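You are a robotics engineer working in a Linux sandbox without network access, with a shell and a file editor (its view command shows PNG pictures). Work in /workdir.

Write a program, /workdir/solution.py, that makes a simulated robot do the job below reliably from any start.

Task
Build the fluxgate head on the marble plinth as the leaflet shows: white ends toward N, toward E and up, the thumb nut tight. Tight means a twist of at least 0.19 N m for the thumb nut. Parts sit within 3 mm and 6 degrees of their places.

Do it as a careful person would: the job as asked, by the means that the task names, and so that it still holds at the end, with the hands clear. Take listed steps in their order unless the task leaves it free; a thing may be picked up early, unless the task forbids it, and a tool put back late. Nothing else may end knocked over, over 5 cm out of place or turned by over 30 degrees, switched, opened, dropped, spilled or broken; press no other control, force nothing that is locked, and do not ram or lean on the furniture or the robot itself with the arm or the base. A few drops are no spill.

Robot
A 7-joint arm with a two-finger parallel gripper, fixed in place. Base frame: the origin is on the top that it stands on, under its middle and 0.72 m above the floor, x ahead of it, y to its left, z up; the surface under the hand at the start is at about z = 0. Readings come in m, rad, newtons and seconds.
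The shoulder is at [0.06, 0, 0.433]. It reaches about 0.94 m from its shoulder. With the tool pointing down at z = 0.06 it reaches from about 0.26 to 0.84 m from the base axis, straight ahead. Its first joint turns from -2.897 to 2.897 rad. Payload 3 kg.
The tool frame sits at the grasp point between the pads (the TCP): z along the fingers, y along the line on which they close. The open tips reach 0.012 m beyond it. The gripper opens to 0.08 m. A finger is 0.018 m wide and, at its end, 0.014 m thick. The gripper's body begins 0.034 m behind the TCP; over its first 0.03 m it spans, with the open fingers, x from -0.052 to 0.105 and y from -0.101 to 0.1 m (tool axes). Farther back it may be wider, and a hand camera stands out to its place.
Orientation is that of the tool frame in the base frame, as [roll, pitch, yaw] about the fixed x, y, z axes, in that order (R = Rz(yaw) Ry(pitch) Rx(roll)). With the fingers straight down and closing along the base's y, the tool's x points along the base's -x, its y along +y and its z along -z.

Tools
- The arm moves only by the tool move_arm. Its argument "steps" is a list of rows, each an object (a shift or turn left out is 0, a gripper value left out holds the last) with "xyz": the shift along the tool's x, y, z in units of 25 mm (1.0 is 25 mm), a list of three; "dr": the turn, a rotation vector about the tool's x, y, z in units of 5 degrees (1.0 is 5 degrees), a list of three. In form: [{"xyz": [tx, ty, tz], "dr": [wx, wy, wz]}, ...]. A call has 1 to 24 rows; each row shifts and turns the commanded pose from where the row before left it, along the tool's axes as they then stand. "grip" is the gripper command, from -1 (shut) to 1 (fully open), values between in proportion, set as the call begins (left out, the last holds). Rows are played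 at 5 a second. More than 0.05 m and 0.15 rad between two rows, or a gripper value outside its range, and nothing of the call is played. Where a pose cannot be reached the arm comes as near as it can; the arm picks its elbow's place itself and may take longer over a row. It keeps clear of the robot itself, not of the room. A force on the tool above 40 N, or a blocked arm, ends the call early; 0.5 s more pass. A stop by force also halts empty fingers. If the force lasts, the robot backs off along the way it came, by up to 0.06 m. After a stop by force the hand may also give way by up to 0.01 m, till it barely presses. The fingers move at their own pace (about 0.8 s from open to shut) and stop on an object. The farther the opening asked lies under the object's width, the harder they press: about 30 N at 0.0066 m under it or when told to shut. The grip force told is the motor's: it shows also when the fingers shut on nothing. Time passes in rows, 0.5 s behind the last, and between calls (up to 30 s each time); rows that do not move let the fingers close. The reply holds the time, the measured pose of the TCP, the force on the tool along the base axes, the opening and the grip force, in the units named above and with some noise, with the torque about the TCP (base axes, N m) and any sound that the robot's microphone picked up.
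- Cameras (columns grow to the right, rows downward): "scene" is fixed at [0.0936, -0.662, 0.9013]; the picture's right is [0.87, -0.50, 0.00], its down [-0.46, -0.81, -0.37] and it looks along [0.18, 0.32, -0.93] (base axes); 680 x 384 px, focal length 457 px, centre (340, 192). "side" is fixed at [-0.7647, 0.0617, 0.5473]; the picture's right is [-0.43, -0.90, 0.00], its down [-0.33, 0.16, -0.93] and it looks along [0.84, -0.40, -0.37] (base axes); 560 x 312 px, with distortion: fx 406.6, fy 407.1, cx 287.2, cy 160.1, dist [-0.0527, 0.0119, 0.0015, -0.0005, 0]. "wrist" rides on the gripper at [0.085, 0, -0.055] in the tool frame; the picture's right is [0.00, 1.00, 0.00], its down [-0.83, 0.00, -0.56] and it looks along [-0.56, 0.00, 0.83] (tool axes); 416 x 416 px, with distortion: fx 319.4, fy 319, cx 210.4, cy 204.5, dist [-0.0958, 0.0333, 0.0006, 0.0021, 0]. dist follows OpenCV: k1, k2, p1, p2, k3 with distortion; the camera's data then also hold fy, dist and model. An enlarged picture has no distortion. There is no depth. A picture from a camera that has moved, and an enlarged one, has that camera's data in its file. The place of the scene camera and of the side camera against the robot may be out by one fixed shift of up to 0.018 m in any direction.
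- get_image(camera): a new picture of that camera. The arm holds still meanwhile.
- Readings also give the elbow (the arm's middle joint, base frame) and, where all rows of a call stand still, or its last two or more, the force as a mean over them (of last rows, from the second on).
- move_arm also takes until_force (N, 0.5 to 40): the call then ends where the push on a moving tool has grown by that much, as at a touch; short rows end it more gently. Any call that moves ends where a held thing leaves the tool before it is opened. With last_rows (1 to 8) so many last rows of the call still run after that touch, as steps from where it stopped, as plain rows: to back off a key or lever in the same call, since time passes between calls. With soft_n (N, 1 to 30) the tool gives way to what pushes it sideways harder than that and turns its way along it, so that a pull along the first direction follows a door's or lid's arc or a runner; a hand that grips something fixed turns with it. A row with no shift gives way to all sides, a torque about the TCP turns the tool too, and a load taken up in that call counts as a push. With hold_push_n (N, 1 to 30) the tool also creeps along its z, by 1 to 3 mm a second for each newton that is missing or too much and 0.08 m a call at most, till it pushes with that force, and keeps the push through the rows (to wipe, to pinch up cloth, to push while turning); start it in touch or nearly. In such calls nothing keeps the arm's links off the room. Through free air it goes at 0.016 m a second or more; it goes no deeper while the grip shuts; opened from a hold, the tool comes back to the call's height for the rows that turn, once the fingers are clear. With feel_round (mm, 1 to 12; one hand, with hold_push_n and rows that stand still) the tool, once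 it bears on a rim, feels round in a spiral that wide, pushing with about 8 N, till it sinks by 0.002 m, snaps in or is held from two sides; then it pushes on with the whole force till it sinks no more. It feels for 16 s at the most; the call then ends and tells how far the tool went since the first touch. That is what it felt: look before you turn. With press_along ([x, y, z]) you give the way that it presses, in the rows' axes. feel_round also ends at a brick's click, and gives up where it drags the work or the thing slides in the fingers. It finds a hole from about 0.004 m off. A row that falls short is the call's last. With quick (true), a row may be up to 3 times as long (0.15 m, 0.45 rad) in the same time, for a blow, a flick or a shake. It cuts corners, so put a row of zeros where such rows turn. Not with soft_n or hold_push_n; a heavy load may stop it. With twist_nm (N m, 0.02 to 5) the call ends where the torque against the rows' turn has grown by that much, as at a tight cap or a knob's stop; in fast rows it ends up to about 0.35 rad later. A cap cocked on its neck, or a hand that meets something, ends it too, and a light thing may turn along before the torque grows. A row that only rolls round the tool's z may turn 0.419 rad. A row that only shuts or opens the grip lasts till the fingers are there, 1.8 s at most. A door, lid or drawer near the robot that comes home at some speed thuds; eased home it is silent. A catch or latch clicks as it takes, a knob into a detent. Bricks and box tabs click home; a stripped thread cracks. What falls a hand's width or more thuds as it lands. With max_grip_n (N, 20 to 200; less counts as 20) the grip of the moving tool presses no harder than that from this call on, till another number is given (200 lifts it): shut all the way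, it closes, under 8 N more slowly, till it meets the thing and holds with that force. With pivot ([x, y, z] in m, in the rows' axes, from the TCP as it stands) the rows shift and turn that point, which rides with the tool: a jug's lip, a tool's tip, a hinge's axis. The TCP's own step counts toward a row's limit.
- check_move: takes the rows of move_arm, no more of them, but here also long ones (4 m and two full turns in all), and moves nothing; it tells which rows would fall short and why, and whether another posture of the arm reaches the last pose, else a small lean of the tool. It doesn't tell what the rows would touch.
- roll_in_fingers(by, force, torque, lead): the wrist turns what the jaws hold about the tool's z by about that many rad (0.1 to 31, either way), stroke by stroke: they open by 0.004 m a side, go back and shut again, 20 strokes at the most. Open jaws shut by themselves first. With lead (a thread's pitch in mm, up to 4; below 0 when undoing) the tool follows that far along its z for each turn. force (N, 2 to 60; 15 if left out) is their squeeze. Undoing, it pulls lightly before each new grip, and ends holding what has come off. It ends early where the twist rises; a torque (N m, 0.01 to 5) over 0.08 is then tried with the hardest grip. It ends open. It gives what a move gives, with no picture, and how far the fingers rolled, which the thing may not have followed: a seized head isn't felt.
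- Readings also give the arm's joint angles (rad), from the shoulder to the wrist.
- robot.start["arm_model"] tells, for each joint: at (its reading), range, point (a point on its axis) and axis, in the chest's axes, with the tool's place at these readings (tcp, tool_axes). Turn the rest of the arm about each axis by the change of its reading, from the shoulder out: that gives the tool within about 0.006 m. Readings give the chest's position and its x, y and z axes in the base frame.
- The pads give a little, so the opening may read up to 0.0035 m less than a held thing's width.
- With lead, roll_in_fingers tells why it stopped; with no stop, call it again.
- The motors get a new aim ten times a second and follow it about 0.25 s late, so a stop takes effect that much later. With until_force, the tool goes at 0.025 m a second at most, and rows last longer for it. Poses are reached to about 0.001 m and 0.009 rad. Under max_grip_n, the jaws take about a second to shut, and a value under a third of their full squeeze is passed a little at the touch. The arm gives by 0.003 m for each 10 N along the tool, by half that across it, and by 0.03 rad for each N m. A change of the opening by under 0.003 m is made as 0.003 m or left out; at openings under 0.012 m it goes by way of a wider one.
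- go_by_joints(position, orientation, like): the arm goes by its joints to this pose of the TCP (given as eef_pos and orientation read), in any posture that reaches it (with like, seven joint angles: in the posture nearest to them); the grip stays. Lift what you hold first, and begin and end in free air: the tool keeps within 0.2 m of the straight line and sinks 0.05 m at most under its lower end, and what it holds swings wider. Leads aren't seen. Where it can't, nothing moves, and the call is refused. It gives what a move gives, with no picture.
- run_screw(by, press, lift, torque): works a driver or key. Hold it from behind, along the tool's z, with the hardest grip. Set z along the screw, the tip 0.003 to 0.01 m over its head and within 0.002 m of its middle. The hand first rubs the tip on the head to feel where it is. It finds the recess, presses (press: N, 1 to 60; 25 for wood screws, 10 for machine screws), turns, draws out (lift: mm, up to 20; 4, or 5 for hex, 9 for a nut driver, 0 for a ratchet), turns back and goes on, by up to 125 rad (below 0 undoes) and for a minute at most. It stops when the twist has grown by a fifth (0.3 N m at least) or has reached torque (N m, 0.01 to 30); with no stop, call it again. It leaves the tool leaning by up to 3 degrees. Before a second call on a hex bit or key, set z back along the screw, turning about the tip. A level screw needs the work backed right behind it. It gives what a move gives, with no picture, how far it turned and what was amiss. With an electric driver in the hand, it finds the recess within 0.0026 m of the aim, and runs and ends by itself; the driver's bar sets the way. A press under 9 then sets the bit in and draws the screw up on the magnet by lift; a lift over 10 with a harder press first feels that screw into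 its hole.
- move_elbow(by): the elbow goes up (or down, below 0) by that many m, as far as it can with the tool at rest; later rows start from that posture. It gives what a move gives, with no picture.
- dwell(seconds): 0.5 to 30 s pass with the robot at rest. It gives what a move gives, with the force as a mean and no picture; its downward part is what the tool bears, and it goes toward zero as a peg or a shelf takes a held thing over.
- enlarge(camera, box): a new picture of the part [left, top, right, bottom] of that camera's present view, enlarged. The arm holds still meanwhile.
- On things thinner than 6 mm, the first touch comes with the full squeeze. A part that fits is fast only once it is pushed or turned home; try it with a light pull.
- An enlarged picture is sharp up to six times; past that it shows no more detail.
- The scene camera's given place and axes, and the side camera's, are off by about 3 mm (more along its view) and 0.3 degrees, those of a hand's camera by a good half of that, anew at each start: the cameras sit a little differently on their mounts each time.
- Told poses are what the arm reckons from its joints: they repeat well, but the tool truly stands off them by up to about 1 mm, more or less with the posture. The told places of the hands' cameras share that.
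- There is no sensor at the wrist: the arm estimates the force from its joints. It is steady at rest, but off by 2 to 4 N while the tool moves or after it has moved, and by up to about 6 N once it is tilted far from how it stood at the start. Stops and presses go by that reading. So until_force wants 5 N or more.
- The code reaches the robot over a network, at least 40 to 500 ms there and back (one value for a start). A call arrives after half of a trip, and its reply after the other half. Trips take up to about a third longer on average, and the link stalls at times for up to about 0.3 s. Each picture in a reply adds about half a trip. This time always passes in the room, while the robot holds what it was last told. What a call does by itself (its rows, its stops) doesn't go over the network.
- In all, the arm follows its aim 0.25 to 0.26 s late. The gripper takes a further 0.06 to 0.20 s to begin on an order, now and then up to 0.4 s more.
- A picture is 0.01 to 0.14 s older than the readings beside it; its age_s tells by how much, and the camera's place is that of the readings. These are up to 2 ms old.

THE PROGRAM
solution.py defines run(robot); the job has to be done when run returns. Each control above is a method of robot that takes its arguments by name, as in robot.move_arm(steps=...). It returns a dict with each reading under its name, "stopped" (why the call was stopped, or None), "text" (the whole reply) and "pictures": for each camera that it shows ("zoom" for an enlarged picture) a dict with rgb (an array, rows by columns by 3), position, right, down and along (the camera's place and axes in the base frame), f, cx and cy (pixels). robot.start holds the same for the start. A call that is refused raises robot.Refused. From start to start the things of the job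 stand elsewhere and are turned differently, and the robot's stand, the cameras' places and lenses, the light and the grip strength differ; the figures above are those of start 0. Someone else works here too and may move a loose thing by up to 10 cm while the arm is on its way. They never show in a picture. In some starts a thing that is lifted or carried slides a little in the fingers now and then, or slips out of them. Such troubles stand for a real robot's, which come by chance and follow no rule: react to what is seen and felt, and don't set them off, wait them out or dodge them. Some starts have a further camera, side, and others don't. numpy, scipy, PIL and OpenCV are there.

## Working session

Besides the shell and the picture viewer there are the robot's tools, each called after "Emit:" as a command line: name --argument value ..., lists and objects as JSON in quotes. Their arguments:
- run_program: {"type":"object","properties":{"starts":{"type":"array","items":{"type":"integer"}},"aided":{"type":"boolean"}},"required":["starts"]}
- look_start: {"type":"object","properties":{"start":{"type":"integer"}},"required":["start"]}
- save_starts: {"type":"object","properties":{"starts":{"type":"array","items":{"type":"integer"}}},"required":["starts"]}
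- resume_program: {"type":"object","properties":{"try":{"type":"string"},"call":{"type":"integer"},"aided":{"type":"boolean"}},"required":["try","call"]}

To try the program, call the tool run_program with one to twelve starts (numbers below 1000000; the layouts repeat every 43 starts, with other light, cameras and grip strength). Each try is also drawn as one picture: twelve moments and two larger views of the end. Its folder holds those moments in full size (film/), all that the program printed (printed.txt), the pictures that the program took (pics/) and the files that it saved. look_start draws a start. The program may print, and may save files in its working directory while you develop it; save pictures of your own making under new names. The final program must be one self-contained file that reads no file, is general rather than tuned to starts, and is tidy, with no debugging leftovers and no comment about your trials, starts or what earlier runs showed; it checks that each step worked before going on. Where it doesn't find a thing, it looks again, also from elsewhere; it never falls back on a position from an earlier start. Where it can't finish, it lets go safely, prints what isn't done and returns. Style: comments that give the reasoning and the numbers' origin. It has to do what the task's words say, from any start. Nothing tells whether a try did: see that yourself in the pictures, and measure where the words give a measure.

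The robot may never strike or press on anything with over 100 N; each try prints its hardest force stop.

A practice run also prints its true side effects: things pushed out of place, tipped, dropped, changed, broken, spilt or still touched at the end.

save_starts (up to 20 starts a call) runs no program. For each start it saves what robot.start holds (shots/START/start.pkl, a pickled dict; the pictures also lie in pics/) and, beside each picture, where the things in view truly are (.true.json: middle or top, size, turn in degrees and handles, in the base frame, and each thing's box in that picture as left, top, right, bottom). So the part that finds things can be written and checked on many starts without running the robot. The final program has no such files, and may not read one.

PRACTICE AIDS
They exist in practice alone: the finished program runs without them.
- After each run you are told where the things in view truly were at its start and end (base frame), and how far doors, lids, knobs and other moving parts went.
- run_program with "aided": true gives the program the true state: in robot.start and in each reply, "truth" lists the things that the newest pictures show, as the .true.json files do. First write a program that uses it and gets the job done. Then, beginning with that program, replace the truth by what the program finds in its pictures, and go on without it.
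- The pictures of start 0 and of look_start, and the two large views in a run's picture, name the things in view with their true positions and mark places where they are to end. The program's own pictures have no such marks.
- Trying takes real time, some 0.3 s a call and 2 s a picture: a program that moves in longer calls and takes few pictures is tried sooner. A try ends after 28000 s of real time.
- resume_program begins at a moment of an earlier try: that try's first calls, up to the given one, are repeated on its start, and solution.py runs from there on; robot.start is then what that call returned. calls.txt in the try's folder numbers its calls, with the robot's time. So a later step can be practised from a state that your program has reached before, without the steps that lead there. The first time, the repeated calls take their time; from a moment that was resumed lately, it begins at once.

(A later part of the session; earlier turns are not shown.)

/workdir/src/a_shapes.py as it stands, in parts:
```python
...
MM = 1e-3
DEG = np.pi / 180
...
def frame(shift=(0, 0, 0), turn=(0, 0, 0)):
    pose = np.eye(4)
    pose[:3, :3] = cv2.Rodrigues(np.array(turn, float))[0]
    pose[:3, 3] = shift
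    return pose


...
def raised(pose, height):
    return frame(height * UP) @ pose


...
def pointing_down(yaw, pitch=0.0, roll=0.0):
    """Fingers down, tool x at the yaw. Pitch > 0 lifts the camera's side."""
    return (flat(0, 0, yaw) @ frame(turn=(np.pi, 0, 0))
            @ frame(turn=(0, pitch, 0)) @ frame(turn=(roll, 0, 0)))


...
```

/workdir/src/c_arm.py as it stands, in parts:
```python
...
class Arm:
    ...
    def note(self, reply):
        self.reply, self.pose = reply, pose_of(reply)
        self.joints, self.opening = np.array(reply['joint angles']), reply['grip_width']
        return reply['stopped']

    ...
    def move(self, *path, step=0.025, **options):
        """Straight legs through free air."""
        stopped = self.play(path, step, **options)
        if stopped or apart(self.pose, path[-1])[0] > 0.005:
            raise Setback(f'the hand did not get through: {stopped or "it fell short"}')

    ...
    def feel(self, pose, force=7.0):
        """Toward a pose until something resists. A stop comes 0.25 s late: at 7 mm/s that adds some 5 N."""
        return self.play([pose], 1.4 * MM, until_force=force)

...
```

View /workdir/runs/010_start6/film.png

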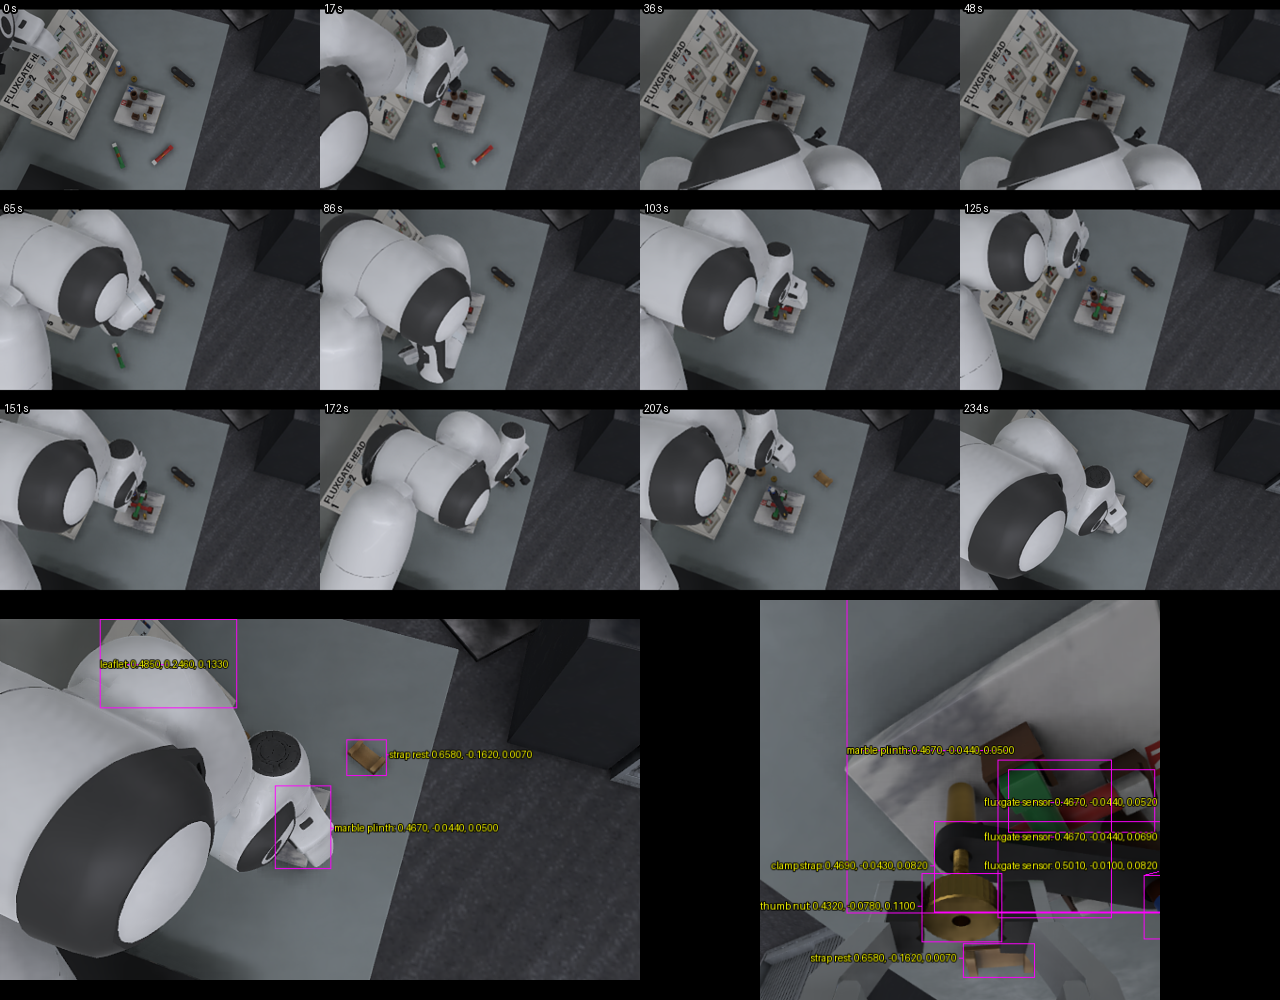

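```bash
cd /workdir && grep -m1 "stopped in row" runs/010_start6/printed.txt | cut -c100-400; grep -A22 "^pick === clamp" runs/010_start6/printed.txt | grep -v "share 0.[0-4]" | cut -c1-150 | tail -14; cat src/a_shapes.py src/c_arm.py > solution.py && cat >> solution.py <<'EOF'

class A(Arm):
    def __init__(s,robot): s.robot=robot; s.note(robot.start)
def run(robot):
    arm=A(robot)
    def show(tag,r=None):
        if r is not None: arm.note(r)
        r=arm.reply
        print(tag,r['t'],r['eef_pos'],r['orientation'],'F',r['contact_force'],'T',r['ft_torque'],'w',r['grip_width'],r['finger_force'],'q7',r['joint angles'][6],r['stopped'],{k:v for k,v in r.items() if k not in('t','eef_pos','orientation','contact_force','ft_torque','grip_width','finger_force','joint angles','stopped','text','pictures','elbow','chest position','chest axes','truth')})
    def tr():
        r=robot.get_image(camera='wrist')
        print('   ',[(t['centre'],t['yaw'],t['tilt']) for t in r.get('truth',[]) if 'nut' in t['name']])
    show('start')
    T=frame((.4326,-.0779,.1178))@pointing_down(149.6*DEG)
    arm.feel(raised(T,-.012),6); show('touch'); tr()
    for k in range(4):
        show('roll',robot.roll_in_fingers(by=3 if k==0 else 25,force=15,lead=1.0,torque=0.28)); tr()
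        if arm.reply['stopped']: break
EOF
```

```text
29 stopped in row 12: the force on the tool changed by as much as was asked; the commanded pose now lies on the row's line, as far along as the tool got
   fit#61 clamp strap share 0.91 [466.7, -44.7, 125.0] yaw 46.2 tilt 0.3 d [-0.9, -1.0, 2.8]
sight_load held [-0.24, -0.01, 12.98] x [-1.0, 0.003, -0.002] z [0.002, -0.006, -1.0]
   fit#62 plinth share 0.89 [466.8, -44.5, 0.2] yaw 1.1 tilt 0.0 d [-0.2, -0.1, 0.2]
play err [0.7, 0.1, -0.7] t=187.5 [467.3, -44.5, 136.7] yaw -134.0 tilt 0.5 F=[0.6, 0.6, -0.4] w=0.0258 
play err [-0.3, -0.9, 0.7] t=188.3 [466.3, -45.5, 138.1] yaw -134.5 tilt 0.0 F=[0.7, 0.2, -0.7] w=0.0258 
play err [0.1, 0.8, -0.5] t=189.0 [466.7, -43.8, 136.9] yaw -134.0 tilt 0.5 F=[0.5, -0.7, -0.9] w=0.0258 
play err [0.7, 0.1, 3.4] t=197.6 [467.3, -44.5, 89.8] yaw -134.0 tilt 0.5 F=[0.2, -1.1, 0.1] w=0.0258 stopped in row 13: the force on the tool changed
open_to 0.031 f=0.0 t=199.1 [467.3, -44.5, 89.7] yaw -134.0 tilt 0.5 F=[0.4, -0.8, -0.4] w=0.0308 
play err [-0.9, -0.1, -0.3] t=201.3 [465.7, -44.7, 177.1] yaw -134.0 tilt 0.5 F=[0.5, 0.0, -1.3] w=0.0308 
seat ===   real 314s
   fit#63 plinth share 0.92 [466.7, -44.3, 0.1] yaw 1.1 tilt 0.0 d [-0.1, 0.2, 0.1]
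   fit#64 clamp strap share 0.81 [467.3, -44.1, 77.1] yaw 46.2 tilt 0.3 d [0.6, 0.2, -0.2]
is_home === clamp strap True real 317s
install === clamp strap  real 317s
```

Emit:
resume_program --try "010_start6" --call 189 --aided true

```text
start 6: the program ran to its end; ended at 256 s after 4 calls; force stops 0; side effects: fg nut on the floor; fg plinth is still touched; picture: runs/011_start6/film.png
truly, at the start (base frame, m): marble plinth middle [0.467, -0.044, 0.05], turned 1.0 degrees; fluxgate sensor middle [0.33, -0.184, 0.008], turned 151.0 degrees; fluxgate sensor middle [0.275, -0.03, 0.008], turned 43.0 degrees; fluxgate sensor middle [0.603, 0.097, 0.043], turned 7.0 degrees; clamp strap middle [0.659, -0.16, 0.019], turned 67.0 degrees; thumb nut middle [0.586, 0.029, 0.007], turned -36.0 degrees; leaflet middle [0.485, 0.246, 0.133], turned -1.0 degrees; sensor block middle [0.603, 0.097, 0.01], turned 7.0 degrees
truly, at the end (base frame, m): marble plinth middle [0.467, -0.044, 0.05], turned 1.0 degrees; fluxgate sensor middle [0.467, -0.044, 0.052], turned 91.0 degrees; fluxgate sensor middle [0.467, -0.044, 0.069], turned 2.0 degrees; fluxgate sensor middle [0.501, -0.01, 0.082], turned 7.0 degrees; clamp strap middle [0.469, -0.043, 0.082], turned 47.0 degrees; thumb nut middle [0.337, -0.436, -0.713], turned 127.0 degrees; strap rest middle [0.658, -0.162, 0.007], turned 67.0 degrees; sensor block middle [0.603, 0.097, 0.01], turned 7.0 degrees; leaflet middle [0.485, 0.246, 0.133], turned -1.0 degrees
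start 233.6 [0.432, -0.0777, 0.1176] [3.142, -0.005, 2.615] F [0.9, 0.2, -0.3] T [-0.12, 0.03, 0.08] w 0.0247 33.4 q7 0.3 None {"joints allow a turn about the tool's z of": [2.618, -4.887], 'arm_model': {'at': [0.53459, -0.24627, 0.02932, 2.5405, 0.0096, 0.84718, 0.55624], 'range': [[-2.86234, 2.86234], [-1.72788, 1.72788], [-2.86234, 2.86234], [0.10472, 3.03687], [-2.86234, 2.86234], [-0.57596, 3.12414], [-3.64774, 2.07694]], 'point': [[0.06, 0.0, 0.0], [0.06, 0.0, 0.0], [-0.0063, -0.0392, 0.3065], [0.0613, 0.0036, 0.3266], [0.3516, 0.1852, 0.1342], [0.3516, 0.1852, 0.1342], [0.4263, 0.2317, 0.0272]], 'axis': [[0.0, 0.0, 1.0], [-0.5095, 0.8605, 0.0], [-0.2097, -0.1242, 0.9699], [-0.5338, 0.8456, -0.0072], [0.6362, 0.396, -0.6621], [-0.5284, 0.849, 0.0001], [0.0, 0.0001, -1.0]], 'slides': [False, False, False, False, False, False, False], 'tcp': [0.4263, 0.2317, -0.0728], 'tool_axes': [[-1.0, -0.0006, 0.0], [-0.0006, 1.0, 0.0001], [0.0, 0.0001, -1.0]]}}
touch 235.3 [0.4325, -0.0778, 0.1128] [3.142, -0.004, 2.608] F [0.6, 0.4, 0.8] T [-0.11, 0.06, 0.15] w 0.0247 33.0 q7 0.304 stopped in row 6: the force on the tool changed by as much as was asked; the commanded pose now lies on the row's line, as far along as the tool got {"joints allow a turn about the tool's z of": [2.618, -4.887], 'stopped in row 6': "the force on the tool changed by as much as was asked; the commanded pose now lies on the row's line, as far along as the tool got"}
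    [([0.433, -0.078, 0.106], -51.0, 0)]
roll 255.7 [0.4323, -0.0773, 0.1093] [-3.14, -0.007, 2.431] F [0.1, -1.1, 0.0] T [0.19, -0.09, 0.17] w 0.0053 19.5 q7 0.379 the grip shut on nothing {'mean force': [0.64, -0.75, 0.04], 'heard': 'thud', 'fingers rolled': 2.269, 'strokes': 2}
    [([0.337, -0.436, -0.713], 127.0, 180)]
```

```bash
cd /workdir && ls runs/011_start6/* && cat runs/011_start6/calls.txt | tail -5
```

```text
runs/011_start6/calls.txt
runs/011_start6/film.png
runs/011_start6/printed.txt
runs/011_start6/solution.py

runs/011_start6/film:
00_0s.png
01_17s.png
02_36s.png
03_54s.png
04_74s.png
05_93s.png
06_103s.png
07_125s.png
08_151s.png
09_182s.png
10_218s.png
11_256s.png

runs/011_start6/pics:
222_wrist.json
222_wrist.png
225_wrist.json
225_wrist.png
189 233.6 s move_arm
190 235.3 s move_arm
191 235.4 s get_image
192 255.7 s roll_in_fingers
193 255.8 s get_image
```

View /workdir/runs/011_start6/film.png

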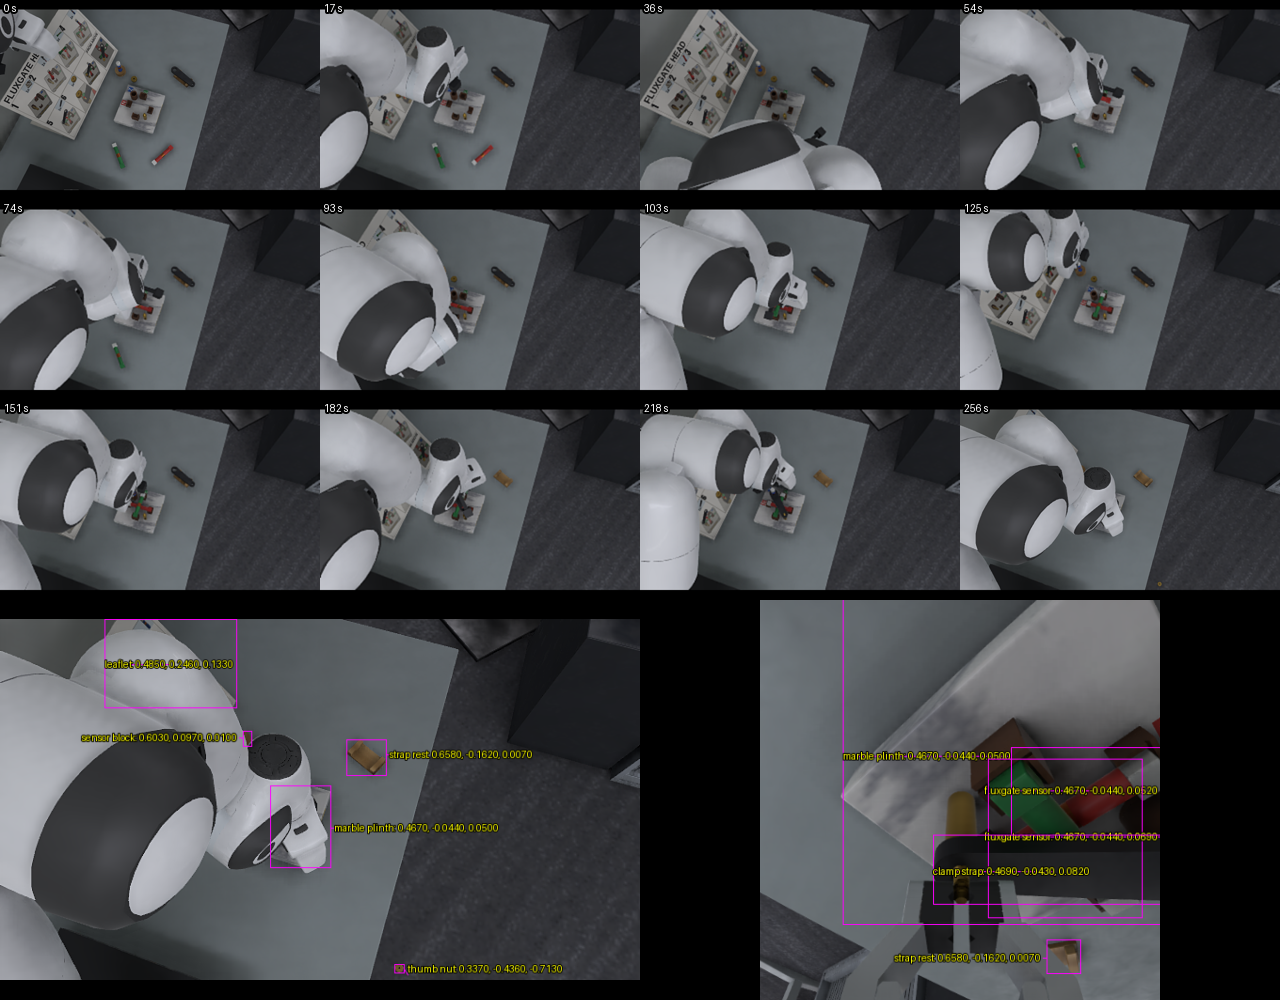

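```bash
cd /workdir && grep -A16 "^choose thumb" runs/010_start6/printed.txt | tail -16 | cut -c1-140; cat src/a_shapes.py src/c_arm.py > dev/exp_head.py; cat >> dev/exp_head.py <<'EOF'

class A(Arm):
    def __init__(s,robot): s.robot=robot; s.note(robot.start)
SKIP=('t','eef_pos','orientation','contact_force','ft_torque','grip_width','finger_force','joint angles','stopped','text','pictures','elbow','chest position','chest axes','truth','arm_model',"joints allow a turn about the tool's z of")
def tools(robot):
    arm=A(robot)
    def show(tag,r=None):
        if r is not None: arm.note(r)
        r=arm.reply
        print(tag,r['t'],(np.array(r['eef_pos'])*1e3).round(1),'F',r['contact_force'],'Tz',r['ft_torque'][2],'w',r['grip_width'],r['finger_force'],'q7',r['joint angles'][6],(r['stopped'] or '')[:90],{k:v for k,v in r.items() if k not in SKIP and not k.startswith('stopped')} or '')
    def tr():
        r=robot.get_image(camera='wrist')
        print('   ',[(t['centre'],t['yaw'],t['tilt']) for t in r.get('truth',[]) if 'nut' in t['name']])
    return arm,show,tr
EOF
cat dev/exp_head.py - > solution.py <<'EOF'
def run(robot):
    arm,show,tr=tools(robot)
    T=frame((.4341,-.0786,.1178))@pointing_down(149.6*DEG)
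    for dx,dy in ((-2.5,0),(2.5,0),(0,2.5),(0,-2.5),(-1.2,0),(1.2,0),(0,1.2),(0,-1.2),(0,0)):
        P=frame((dx*MM,dy*MM,0))@T
        arm.move(raised(P,.006)); arm.move(P)
        arm.feel(raised(P,-.012),6); show(f'touch {dx} {dy}')
        if (dx,dy)!=(0,0): arm.move(raised(arm.pose,.008))
    tr()
    show('push',robot.move_arm(steps=[{}]*5,hold_push_n=5)); tr()
    for k in range(3):
        show('turn',robot.move_arm(steps=[{'dr':[0,0,2]}]*4,hold_push_n=5))
    tr()
    show('pull',robot.move_arm(steps=[{'xyz':[0,0,-.04]}]*5,until_force=5)); tr()
EOF
```

```text
can_follow True
open_to 0.040 f=0.0 t=211.7 [585.7, 27.6, 89.6] yaw 165.1 tilt 0.2 F=[0.4, -0.2, 0.6] w=0.0399 
play err [0.2, 0.4, 0.9] t=212.7 [586.4, 29.6, 41.7] yaw 165.1 tilt 0.0 F=[0.7, 0.0, -0.1] w=0.0399 
candidates thumb nut 1.00@[587, 29, 0]
   fit#66 thumb nut share 0.95 [586.1, 29.3, -0.4] yaw -1.2 tilt 0.0 d [-1.3, 0.1, -0.4]
play err [-0.2, -0.6, 0.3] t=214.7 [585.9, 28.7, 41.1] yaw 164.6 tilt 0.0 F=[1.2, 0.2, -0.2] w=0.0399 
play err [-0.0, -0.0, -0.2] t=215.5 [586.1, 29.3, 40.6] yaw 165.1 tilt 0.0 F=[1.2, -0.6, 0.2] w=0.0399 
play err [0.1, 0.1, -0.8] t=217.8 [586.2, 29.4, 14.0] yaw 165.1 tilt 0.0 F=[1.2, -1.1, 0.3] w=0.0399 
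open_to 0.000 f=33.3 t=219.6 [586.1, 29.5, 13.9] yaw 165.1 tilt 0.0 F=[1.0, -1.0, 0.4] w=0.0247 
play err [0.1, 0.3, 0.3] t=221.6 [586.2, 29.6, 90.1] yaw 165.1 tilt 0.0 F=[2.1, 0.8, 0.0] w=0.0247 
   fit#67 thumb nut share 0.98 [587.8, 29.2, 74.9] yaw 1.7 tilt 0.2 d [1.6, -0.3, -0.0]
   fit#68 thumb nut share 0.16 [612.3, 22.6, 62.9] yaw 3.8 tilt 27.7 d [-1.5, 0.4, -2.0]
sight_load held [-1.6, 0.15, 15.04] x [-0.958, 0.285, -0.004] z [0.004, -0.002, -1.0]
pick === thumb nut  real 346s
play err [0.2, -1.0, 0.7] t=225.1 [586.4, 28.5, 160.7] yaw 165.1 tilt 0.0 F=[1.1, -0.3, -1.3] w=0.0247 
swing dq 0.02 q [-0.2, 0.2, -0.0, 2.8, 0.0, 0.2, 0.3] t=226.8 [431.7, -79.0, 158.7] yaw 149.6 tilt 0.4 F=[0.5, -1.1, 0.3] w=0.0247 
```

Emit:
resume_program --try "010_start6" --call 189 --aided true

```text
start 6: the program ran to its end; ended at 280 s after 44 calls; force stops 0; side effects: fg nut is still touched; picture: runs/012_start6/film.png
truly, at the start (base frame, m): marble plinth middle [0.467, -0.044, 0.05], turned 1.0 degrees; fluxgate sensor middle [0.33, -0.184, 0.008], turned 151.0 degrees; fluxgate sensor middle [0.275, -0.03, 0.008], turned 43.0 degrees; fluxgate sensor middle [0.603, 0.097, 0.043], turned 7.0 degrees; clamp strap middle [0.659, -0.16, 0.019], turned 67.0 degrees; thumb nut middle [0.586, 0.029, 0.007], turned -36.0 degrees; leaflet middle [0.485, 0.246, 0.133], turned -1.0 degrees; sensor block middle [0.603, 0.097, 0.01], turned 7.0 degrees
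truly, at the end (base frame, m): marble plinth middle [0.466, -0.044, 0.05], turned 1.0 degrees; fluxgate sensor middle [0.466, -0.044, 0.052], turned 91.0 degrees; fluxgate sensor middle [0.466, -0.044, 0.069], turned 1.0 degrees; fluxgate sensor middle [0.5, -0.01, 0.082], turned 7.0 degrees; clamp strap middle [0.468, -0.043, 0.082], turned 46.0 degrees; thumb nut middle [0.435, -0.078, 0.108], turned -168.0 degrees; strap rest middle [0.658, -0.162, 0.007], turned 67.0 degrees; sensor block middle [0.603, 0.097, 0.01], turned 7.0 degrees; leaflet middle [0.485, 0.246, 0.133], turned -1.0 degrees
touch -2.5 0 236.9 [432.  -78.6 112.8] F [0.7, 0.2, 0.3] Tz 0.13 w 0.0247 32.9 q7 0.3 stopped in row 6: the force on the tool changed by as much as was asked; the commanded pos 
touch 2.5 0 241.0 [437.  -78.4 112.6] F [1.2, -0.5, -0.7] Tz 0.22 w 0.0247 33.2 q7 0.3 stopped in row 6: the force on the tool changed by as much as was asked; the commanded pos 
touch 0 2.5 245.3 [433.9 -76.2 112.7] F [0.8, -1.9, 0.0] Tz 0.08 w 0.0247 32.9 q7 0.312 stopped in row 7: the force on the tool changed by as much as was asked; the commanded pos 
touch 0 -2.5 249.4 [434.9 -81.1 112.3] F [1.0, -1.1, 0.7] Tz 0.1 w 0.0247 32.7 q7 0.29 stopped in row 6: the force on the tool changed by as much as was asked; the commanded pos 
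touch -1.2 0 254.1 [433.6 -78.7 108.9] F [0.9, -1.0, 0.7] Tz 0.14 w 0.0247 33.1 q7 0.297 stopped in row 9: the force on the tool changed by as much as was asked; the commanded pos 
touch 1.2 0 258.3 [435.  -78.7 111.8] F [1.0, -0.6, -0.1] Tz 0.13 w 0.0247 33.6 q7 0.3 stopped in row 7: the force on the tool changed by as much as was asked; the commanded pos 
touch 0 1.2 262.7 [434.6 -78.5 111.5] F [1.0, -1.7, -2.1] Tz 0.08 w 0.0247 32.9 q7 0.297 stopped in row 7: the force on the tool changed by as much as was asked; the commanded pos 
touch 0 -1.2 267.9 [434.  -79.3 105.4] F [-0.7, 0.8, 1.0] Tz 0.16 w 0.0247 33.1 q7 0.281 stopped in row 9: the force on the tool changed by as much as was asked; the commanded pos 
touch 0 0 272.0 [434.2 -77.8 112.3] F [2.0, -0.6, -1.1] Tz 0.09 w 0.0247 33.0 q7 0.284 stopped in row 6: the force on the tool changed by as much as was asked; the commanded pos 
    [([0.434, -0.078, 0.106], -48.0, 0)]
push 273.7 [434.3 -78.  112.3] F [0.3, -0.7, 4.5] Tz 0.09 w 0.0247 33.5 q7 0.286  {'mean force': [0.35, -0.55, 4.59]}
    [([0.435, -0.078, 0.106], -48.0, 0)]
turn 275.2 [435.  -79.2 112.4] F [0.4, -1.6, 5.7] Tz 0.09 w 0.0247 32.6 q7 0.757  
turn 276.7 [434.2 -79.7 112.3] F [1.2, -2.8, 6.2] Tz 0.04 w 0.0247 32.7 q7 1.239  
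turn 278.3 [433.6 -78.5 109.6] F [-1.3, -1.2, 1.7] Tz 0.27 w 0.0247 32.5 q7 1.785  
    [([0.433, -0.078, 0.103], -168.0, 0)]
pull 280.0 [434.6 -78.1 114.4] F [1.2, -0.5, -0.6] Tz 0.05 w 0.0247 33.1 q7 1.784  
    [([0.435, -0.078, 0.108], -168.0, 0)]
```

```bash
cd /workdir && wc -l src/*.py dev/*.py && cat build.sh && cat src/a_shapes.py
```

```text
   369 src/a_shapes.py
   232 src/b_vision.py
   135 src/c_arm.py
   244 src/d_plan.py
   357 src/e_job.py
    37 dev/base.py
    16 dev/chk.py
   518 dev/exp_head.py
    48 dev/hooks.py
    10 dev/leaf.py
    53 dev/meas.py
    33 dev/meas2.py
    26 dev/meas3.py
    28 dev/ov.py
    16 dev/t_dense.py
    32 dev/t_find.py
    15 dev/t_hand.py
    17 dev/t_leaf.py
    15 dev/t_leaf2.py
    11 dev/t_look.py
    21 dev/t_plan.py
     6 dev/t_wall.py
    20 dev/t_why.py
    97 dev/vis0.py
  2356 total
#!/bin/sh
# build.sh [dev files...]: concatenates the sources into solution.py
cd /workdir && cat src/*.py "$@" > solution.py && python -c "import solution"
"""Builds the fluxgate head on its marble plinth.

The leaflet's order is kept: red sensor (white end to N), green sensor (white
end to E), blue sensor (white end up), clamp strap, thumb nut.

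Every thing has a small solid model. The scene camera tells roughly where a
thing is; the hand's camera then fits the model's outline to a few tenths of a
millimetre. A held part and its seat are measured in the same pictures just
before it goes in, so errors of the camera's mount, of the arm's joints and of
the grip drop out. The same models keep the hand and the arm off the room.

Poses are 4x4 matrices in the base frame. Lengths are in m, but for the
models' own measures, which are in mm.
"""
import itertools
from collections import namedtuple
from functools import lru_cache

import cv2
import numpy as np
from numpy.linalg import inv, norm
from scipy.optimize import least_squares
from scipy.spatial import ConvexHull
from scipy.spatial.transform import Rotation

MM = 1e-3
DEG = np.pi / 180
UP = np.array([0.0, 0.0, 1.0])


class Setback(Exception):
    """A step did not work; the part can be tried again."""


# ---------------------------------------------------------------- poses

def frame(shift=(0, 0, 0), turn=(0, 0, 0)):
    pose = np.eye(4)
    pose[:3, :3] = cv2.Rodrigues(np.array(turn, float))[0]
    pose[:3, 3] = shift
    return pose


def flat(x, y, yaw, z=0.0):
    return frame((x, y, z), (0, 0, yaw))


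def apply(pose, points):
    return np.asarray(points, float) @ pose[:3, :3].T + pose[:3, 3]


def turn_of(pose):
    return Rotation.from_matrix(pose[:3, :3]).as_rotvec()


def yaw_of(pose):
    return np.arctan2(pose[1, 0], pose[0, 0])


def raised(pose, height):
    return frame(height * UP) @ pose


def backed(pose, distance):
    """The tool drawn back along its own z."""
    return pose @ frame(-distance * UP)


def angle(a, b):
    return np.arccos(np.clip(a @ b / (norm(a) * norm(b)), -1, 1))


def apart(a, b):
    """The distance and the angle between two poses."""
    return norm(a[:3, 3] - b[:3, 3]), norm(turn_of(inv(a) @ b))


def stations(path, step, turn=0.1):
    """Poses along straight legs through the path, no more than a step and a turn apart."""
    poses = []
    for start, end in zip(path, path[1:]):
        change = inv(start) @ end
        count = int(max(norm(change[:3, 3]) / step, norm(turn_of(change)) / turn)) + 1
        poses += [start @ frame(change[:3, 3] * k / count, turn_of(change) * k / count)
                  for k in range(1, count + 1)]
    return poses


def pointing_down(yaw, pitch=0.0, roll=0.0):
    """Fingers down, tool x at the yaw. Pitch > 0 lifts the camera's side."""
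    return (flat(0, 0, yaw) @ frame(turn=(np.pi, 0, 0))
            @ frame(turn=(0, pitch, 0)) @ frame(turn=(roll, 0, 0)))


# ---------------------------------------------------------------- models

# Each paint's colour as a multiple of the table's grey.
PAINTS = {
    'table': (1.0, 1.0, 1.0), 'marble': (1.3, 1.22, 1.22), 'white': (1.6, 1.5, 1.5),
    'red': (1.3, 0.3, 0.28), 'green': (0.3, 0.85, 0.45), 'blue': (0.3, 0.55, 1.25),
    'copper': (0.9, 0.4, 0.15), 'brown': (0.55, 0.35, 0.28), 'brass': (1.05, 0.8, 0.28),
    'wood': (1.15, 0.8, 0.45), 'black': (0.38, 0.36, 0.38), 'dark': (0.15, 0.12, 0.1),
    'robot': (0.5, 0.5, 0.5)}
PAINT = {name: index for index, name in enumerate(PAINTS)}
COLOURS = np.array(list(PAINTS.values()))


def box(xs, ys, zs):
    return np.array(list(itertools.product(xs, ys, zs)), float)


def ring(radius, z, count=40, x=0.0, y=0.0):
    a = np.arange(count) * 2 * np.pi / count
    return np.c_[x + radius * np.cos(a), y + radius * np.sin(a), np.full(count, z)]


def lathe(*profile, x=0.0, y=0.0):
    """The corners of a round body about a vertical axis, from (radius, z) pairs."""
    return np.vstack([ring(r, z, x=x, y=y) for r, z in profile])


def quarters(points, count):
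    return apply(flat(0, 0, count * np.pi / 2), points)


class Solid:
    """The convex hull of some corners, in one paint."""

    def __init__(self, corners, paint):
        self.corners = np.asarray(corners, float) * MM
        self.paint = PAINT[paint]
        hull = ConvexHull(self.corners)
        facets = hull.equations
        self.planes = facets[np.unique(facets.round(6), axis=0, return_index=True)[1]]
        edges = np.array([(tri[k - 1], tri[k - 2], i, j)
                          for i, (tri, beside) in enumerate(zip(hull.simplices, hull.neighbors))
                          for k, j in enumerate(beside)
                          if j > i and facets[i, :3] @ facets[j, :3] < 0.99999])
        self.edges = self.corners[edges[:, :2]]
        self.edge_normals = facets[edges[:, 2:], :3]
        self.middle = self.corners.mean(0)
        self.radius = norm(self.corners - self.middle, axis=1).max()

    def span(self, origin, rays):
        """How far along each ray it enters and leaves (inf, -inf for a miss)."""
        enter, leave = np.full(len(rays), np.inf), np.full(len(rays), -np.inf)
        to = self.middle - origin
        near = np.flatnonzero(to @ to - (rays @ to) ** 2 < self.radius ** 2)
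        slope = rays[near] @ self.planes[:, :3].T
        slope[np.abs(slope) < 1e-12] = 1e-12
        t = -(self.planes[:, :3] @ origin + self.planes[:, 3]) / slope
        first = np.where(slope < 0, t, -np.inf).max(1)
        last = np.where(slope > 0, t, np.inf).min(1)
        hit = (first < last) & (first > 0)
        enter[near[hit]], leave[near[hit]] = first[hit], last[hit]
        return enter, leave


class Shape:
    """Solids less holes. Marks are groups of (look, points) that tell it in a picture."""

    def __init__(self, solids, holes=(), marks=()):
        self.solids = [Solid(*s) for s in solids]
        self.holes = [Solid(*h) for h in holes]
        self.marks = [(look, np.asarray(points, float) * MM) for look, points in marks]
        self.corners = np.vstack([s.corners for s in self.solids])
        edges = np.vstack([s.edges for s in self.solids])
        skin = np.linspace(edges[:, 0], edges[:, 1], 12).reshape(-1, 3)
        self.skin = skin[np.unique((skin / 0.004).round(), axis=0, return_index=True)[1]]     # a point every 4 mm
        self.middle = (self.corners.min(0) + self.corners.max(0)) / 2
        self.radius = norm(self.corners - self.middle, axis=1).max()


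def cast(things, origin, rays):
    """Depth and paint of what each ray meets first, among (shape, pose) pairs."""
    depth, paint = np.full(len(rays), np.inf), np.full(len(rays), PAINT['table'])
    for shape, pose in things:
        start, ways = apply(inv(pose), origin), rays @ pose[:3, :3]
        holes = [(hole.paint, *hole.span(start, ways)) for hole in shape.holes]
        for solid in shape.solids:
            enter, leave = solid.span(start, ways)
            seen = np.full(len(rays), solid.paint)
            for lining, first, last in holes * 2:       # twice: one hole may lead into another
                inside = (enter >= first - 1e-7) & (enter < last)
                enter[inside], seen[inside] = last[inside], lining
            hit = (enter < leave) & (enter < depth)
            depth[hit], paint[hit] = enter[hit], seen[hit]
    return depth, paint


def clearance(things, points, radii=0.0, cap=0.05):
    """A lower bound of the gap between balls at the points and the things."""
    radii = np.broadcast_to(radii, len(points))
    gap = cap
    for shape, pose in things:
        local = apply(inv(pose), points)
        near = norm(local - shape.middle, axis=1) - radii < shape.radius + gap
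        local, sizes = local[near], radii[near]
        for solid in shape.solids if len(local) else ():
            near = norm(local - solid.middle, axis=1) - sizes < solid.radius + gap
            if near.any():
                outside = (local[near] @ solid.planes[:, :3].T + solid.planes[:, 3]).max(1)
                gap = min(gap, (outside - sizes[near]).min())
    return gap


# All measures below come from outlines fitted to enlarged pictures from many sides.

def make_plinth():
    """Origin on the table under its middle, x toward E, y toward N."""
    solids = [(box((-77.5, 77.5), (-77.5, 77.5), (11, 40)), 'marble'),
              (lathe((13, 40), (13, 75.5), x=34, y=34), 'brown'),
              (lathe((7, 40), (7, 76.6), (6.4, 77.2), x=-34, y=-34), 'brass'),
              (lathe((2.9, 77.2), (2.9, 98), (2, 99), x=-34, y=-34), 'brass'),
              (box((-10, 10), (58, 76), (39, 40.2)), 'red'),
              (box((56, 76), (-9, 9), (39, 40.2)), 'green'),
              (box((50, 70), (51, 69), (39, 40.2)), 'blue')]
    cradles = []
    for k, floor in enumerate((61.2, 44.2, 61.2, 44.2)):
        top = floor + 8.8
        wall = np.vstack([box((34.1, 52.4), (8.3, 12.4), (floor, top - 1.6)),
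                          box((34.1, 52.4), (9.9, 12.4), (top,))])
        for corners in (box((34.1, 52.4), (-12.4, 12.4), (40, floor)), wall, wall * (1, -1, 1),
                        box((48.4, 52.4), (-12.4, 12.4), (floor, top))):
            solids.append((quarters(corners, k), 'brown'))
        cradles.append(('brown', quarters(box((39, 48), (-8, 0, 8), (floor + 3,)), k)))
    label = box((-7, 7), (-7, 0, 7), (40,))
    marks = [('brown', ring(9, 70, 8, 34, 34))] + cradles + [
        ('brass', box((-34,), (-34,), (50, 60, 70, 77))),
        ('label red', label + (0, 67, 0)), ('label green', label + (66, 0, 0)),
        ('label blue', label + (60, 60, 0)),
        ('grey', np.vstack([ring(5, 40, 4), box((-66, 66), (-66, -40), (40,)),
                            box((-66, -40), (40, 66), (40,))]))]
    return Shape(solids, marks=marks)


def make_bar(colour):
    """A red or green sensor. Origin in its middle, x toward the white end."""
    def tube(radius, start, end):
        return lathe((radius, start), (radius, end))[:, [2, 0, 1]]
    side = (-7.85, 7.85)
    return Shape([(box((34, 48), side, side), 'white'), (box((-48, -34), side, side), colour),
                  (tube(7.05, 7, 34), colour), (tube(7.05, -34, -7), colour),
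                  (tube(6.9, -7, 7), 'copper')],
                 marks=[('warm', box((-3, 0, 3), (-2, 2), (0,))),
                        (colour, box((14, 19, 24, 28), (-4, 0, 4), (0,))),
                        (colour, box((-14, -24, -34, -44), (-4, 0, 4), (0,))),
                        ('white', box((40, 44), (-3, 3), (2,))),
                        ('not ' + colour, box((-30, -15, 15, 30, 42), (-15, 15), (0,))),
                        ('not ' + colour, box((-58, 42), (-3, 3), (0,)))])


def make_rod():
    """The blue sensor. Origin in the middle of its foot, z toward the white end."""
    return Shape([(lathe((6.5, 0), (8, 1.5), (8, 19), (7.15, 19.8)), 'blue'),
                  (lathe((7.15, 19.8), (7.15, 34)), 'blue'), (lathe((6.95, 34), (6.95, 48)), 'copper'),
                  (lathe((7.15, 48), (7.15, 62)), 'blue'),
                  (lathe((8, 62), (8, 74.2), (6.2, 76)), 'white')],
                 marks=[('warm', np.vstack([ring(3, z, 4) for z in (39, 43)])),
                        ('blue', np.vstack([ring(4, z, 4) for z in (4, 12, 20, 28)])),
                        ('blue', np.vstack([ring(4, z, 4) for z in (53, 57)])),
                        ('white', np.vstack([ring(3, z, 4) for z in (68, 72)])),
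                        ('not blue', box((0,), (0,), (-12, 70)))])


HOLE = 48.1     # the strap's holes from its middle: half the way from stud to socket


def make_strap():
    """Origin on its underside between the holes, x toward the wide hole."""
    body = np.vstack([lathe((15, 0), (15, 9), x=HOLE), lathe((11, 0), (11, 9), x=-HOLE)])
    holes = [(lathe(*profile, x=x), 'black') for x, r in ((HOLE, 8.65), (-HOLE, 3.5))
             for profile in (((r + 1.1, 9.01), (r, 7.9)), ((r, 7.91), (r, 1.09)),
                             ((r, 1.1), (r + 1.1, -0.01)))]
    inside = np.array([(x, y * (9 + x / 24), 7) for x in range(-40, 40, 10) for y in (-1, 0, 1)])
    beside = [np.array([(x, y * (18.5 + x / 24), 7) for x in range(-50, 51, 20)]) for y in (-1, 1)]
    return Shape([(body, 'black')], holes,
                 marks=[('black', [(0, 0, 7)]), ('black', inside), ('black', ring(11.5, 7, 8, HOLE)),
                        ('black', ring(7, 7, 8, -HOLE)), ('not black', beside[0]), ('not black', beside[1]),
                        ('not black', box((-66,), (-5, 5), (7,))), ('not black', box((70,), (-5, 5), (7,)))])


def make_nut():
    """Origin on its axis at the collar's face."""
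    return Shape([(lathe((12.9, 4), (12.9, 12.5), (12.4, 13)), 'brass'), (lathe((8, 0), (8, 4)), 'brass')],
                 [(lathe((3.05, -0.01), (3.05, 13.01)), 'dark')],
                 marks=[('brass', [(7, 0, 10)]), ('brass', ring(8, 10, 12)), ('not warm', ring(20, 8, 12))])


PLINTH = make_plinth()
PARTS = {'red sensor': make_bar('red'), 'green sensor': make_bar('green'), 'blue sensor': make_rod(),
         'clamp strap': make_strap(), 'thumb nut': make_nut()}

# The blue sensor stands 5 mm over the table in a wooden block, the strap lies 14 mm up on a rest.
BLOCK = Shape([(lathe((22, 0), (22, 20)), 'wood')], [(lathe((9, 5), (9, 20.01)), 'dark')],
              marks=[('wood', [(16, 0, 18)]), ('wood', ring(17, 17, 12)), ('not warm', ring(31, 10, 12)),
                     ('white', ring(3, 77, 4))])
REST = Shape([(box((-38, 38), (-20, 20), (0, 4)), 'wood')]
             + [(box((x - 4.7, x + 4.7), (-19.5, 19.5), (4, 14)), 'wood') for x in (-30, 30)])


def make_leaflet():
    """An A3 board that leans back over its foot. Origin under its middle, y to its back."""
    def face(across, upward):
        return box(across, (0,), (0,) * len(upward)) + np.outer(
            np.tile(upward, len(across)), (0, 0.458, 0.889)) + (0, -96.5, 0)
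    # Two rows of four pictures on pale paper; the last one is a dark square.
    marks = [('dim', face((147,), (62,))), ('dim', face((117, 177), (32, 62, 92))),
             ('pale', face(np.arange(-180, 181, 60), (8, 138))), ('dim', face(np.arange(-180, 181, 60), (-15,))),
             ('pale', face((-202,), (30, 60, 90, 170))), ('pale', face((200,), (30, 60, 90, 170, 200)))]
    for upward in (66, 196):
        marks.append(('dim', face((-163, -143, -60, -40, 37, 57, 137, 157), (upward - 8, upward + 8))))
        marks.append(('pale', face((-103, -3, 98), (upward - 35, upward, upward + 25))))
    return Shape([(np.vstack([box((-210, 210), (-97, 97), (0,)), box((-210, 210), (38, 45), (265,))]), 'white')],
                 marks=marks)


LEAFLET = make_leaflet()
# The wall runs along the table's back, no nearer than the leaflet's foot.
WALL = Shape([(box((-1500, 1500), (115, 400), (0, 1500)), 'table')])
# The arm's plate, its foot and first link, and the post behind them.
STAND = Shape([(box((-190, 152), (-152, 152), (68, 102)), 'robot'), (lathe((115, 0), (115, 68)), 'robot'),
               (lathe((105, 102), (75, 240), x=50), 'robot'), (lathe((75, 240), (85, 450), x=60), 'robot'),
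               (lathe((40, 102), (40, 1000), x=-160, y=110), 'robot')])
TABLE = Shape([(box((-2000, 2000), (-2000, 2000), (-300, 0)), 'table')])

# Where each part belongs, in the plinth's frame.
SEATS = {'red sensor': flat(0, 0, 90 * DEG, 0.0522), 'green sensor': flat(0, 0, 0, 0.0692),
         'blue sensor': flat(0.034, 0.034, 0, 0.044), 'clamp strap': flat(0, 0, 45 * DEG, 0.0772),
         'thumb nut': flat(-0.034, -0.034, 0, 0.0862)}

# The hand in the tool frame: its underside, its body (thicker toward the middle), the
# flange and the handle over it, the box on its back, the camera and the camera's stalk.
HAND_BOXES = [((-20, 20), (-98, 98), (-44, -34)), ((-21, 21), (-102, 102), (-100, -44)),
              ((-26, 26), (-65, 65), (-100, -46)), ((-31, 31), (-30, 30), (-105, -50)),
              ((-42, 42), (-42, 42), (-160, -105)), ((-28, 28), (-92, 92), (-142, -100)),
              ((-52, -30), (-18, 18), (-80, -38)), ((76, 106), (-14, 14), (-82, -46)),
              ((30, 85), (-6, 6), (-105, -70))]
TIP = 0.012     # the fingertips beyond the TCP


def finger_boxes(opening):
    """Both fingers: the 18 x 14 mm end with the pad, and the cranked shank."""
    half = opening / 2 / MM
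    return [((-x, x), (side * (half + inner), side * (half + outer)), zs) for side in (-1, 1)
            for x, inner, outer, zs in ((9, 0, 14, (-8, 12)), (10, 4, 20, (-20, -8)), (10.5, 6, 26, (-34, -20)))]


def skin(boxes, step):
    """Points on the boxes' faces, at most a step (mm) apart."""
    points = []
    for spans in boxes:
        grid = box(*[np.linspace(a, b, int(np.ceil(abs(b - a) / step)) + 1) for a, b in spans])
        points.append(grid[np.isclose(grid[:, :, None], np.array(spans)).any((1, 2))])
    return np.vstack(points) * MM


HAND_SKIN = np.vstack([skin(HAND_BOXES[:1], 6), skin(HAND_BOXES[1:], 12)])


@lru_cache(maxsize=None)
def finger_skin(opening):
    return skin(finger_boxes(opening), 4)


def hand_shape(opening):
    """What of the hand its own camera sees, drawn 1 mm fuller to be sure of what it hides."""
    return Shape([(box(*[(min(span) - 1, max(span) + 1) for span in spans]), 'robot')
                  for spans in HAND_BOXES[:2] + finger_boxes(opening)])
```

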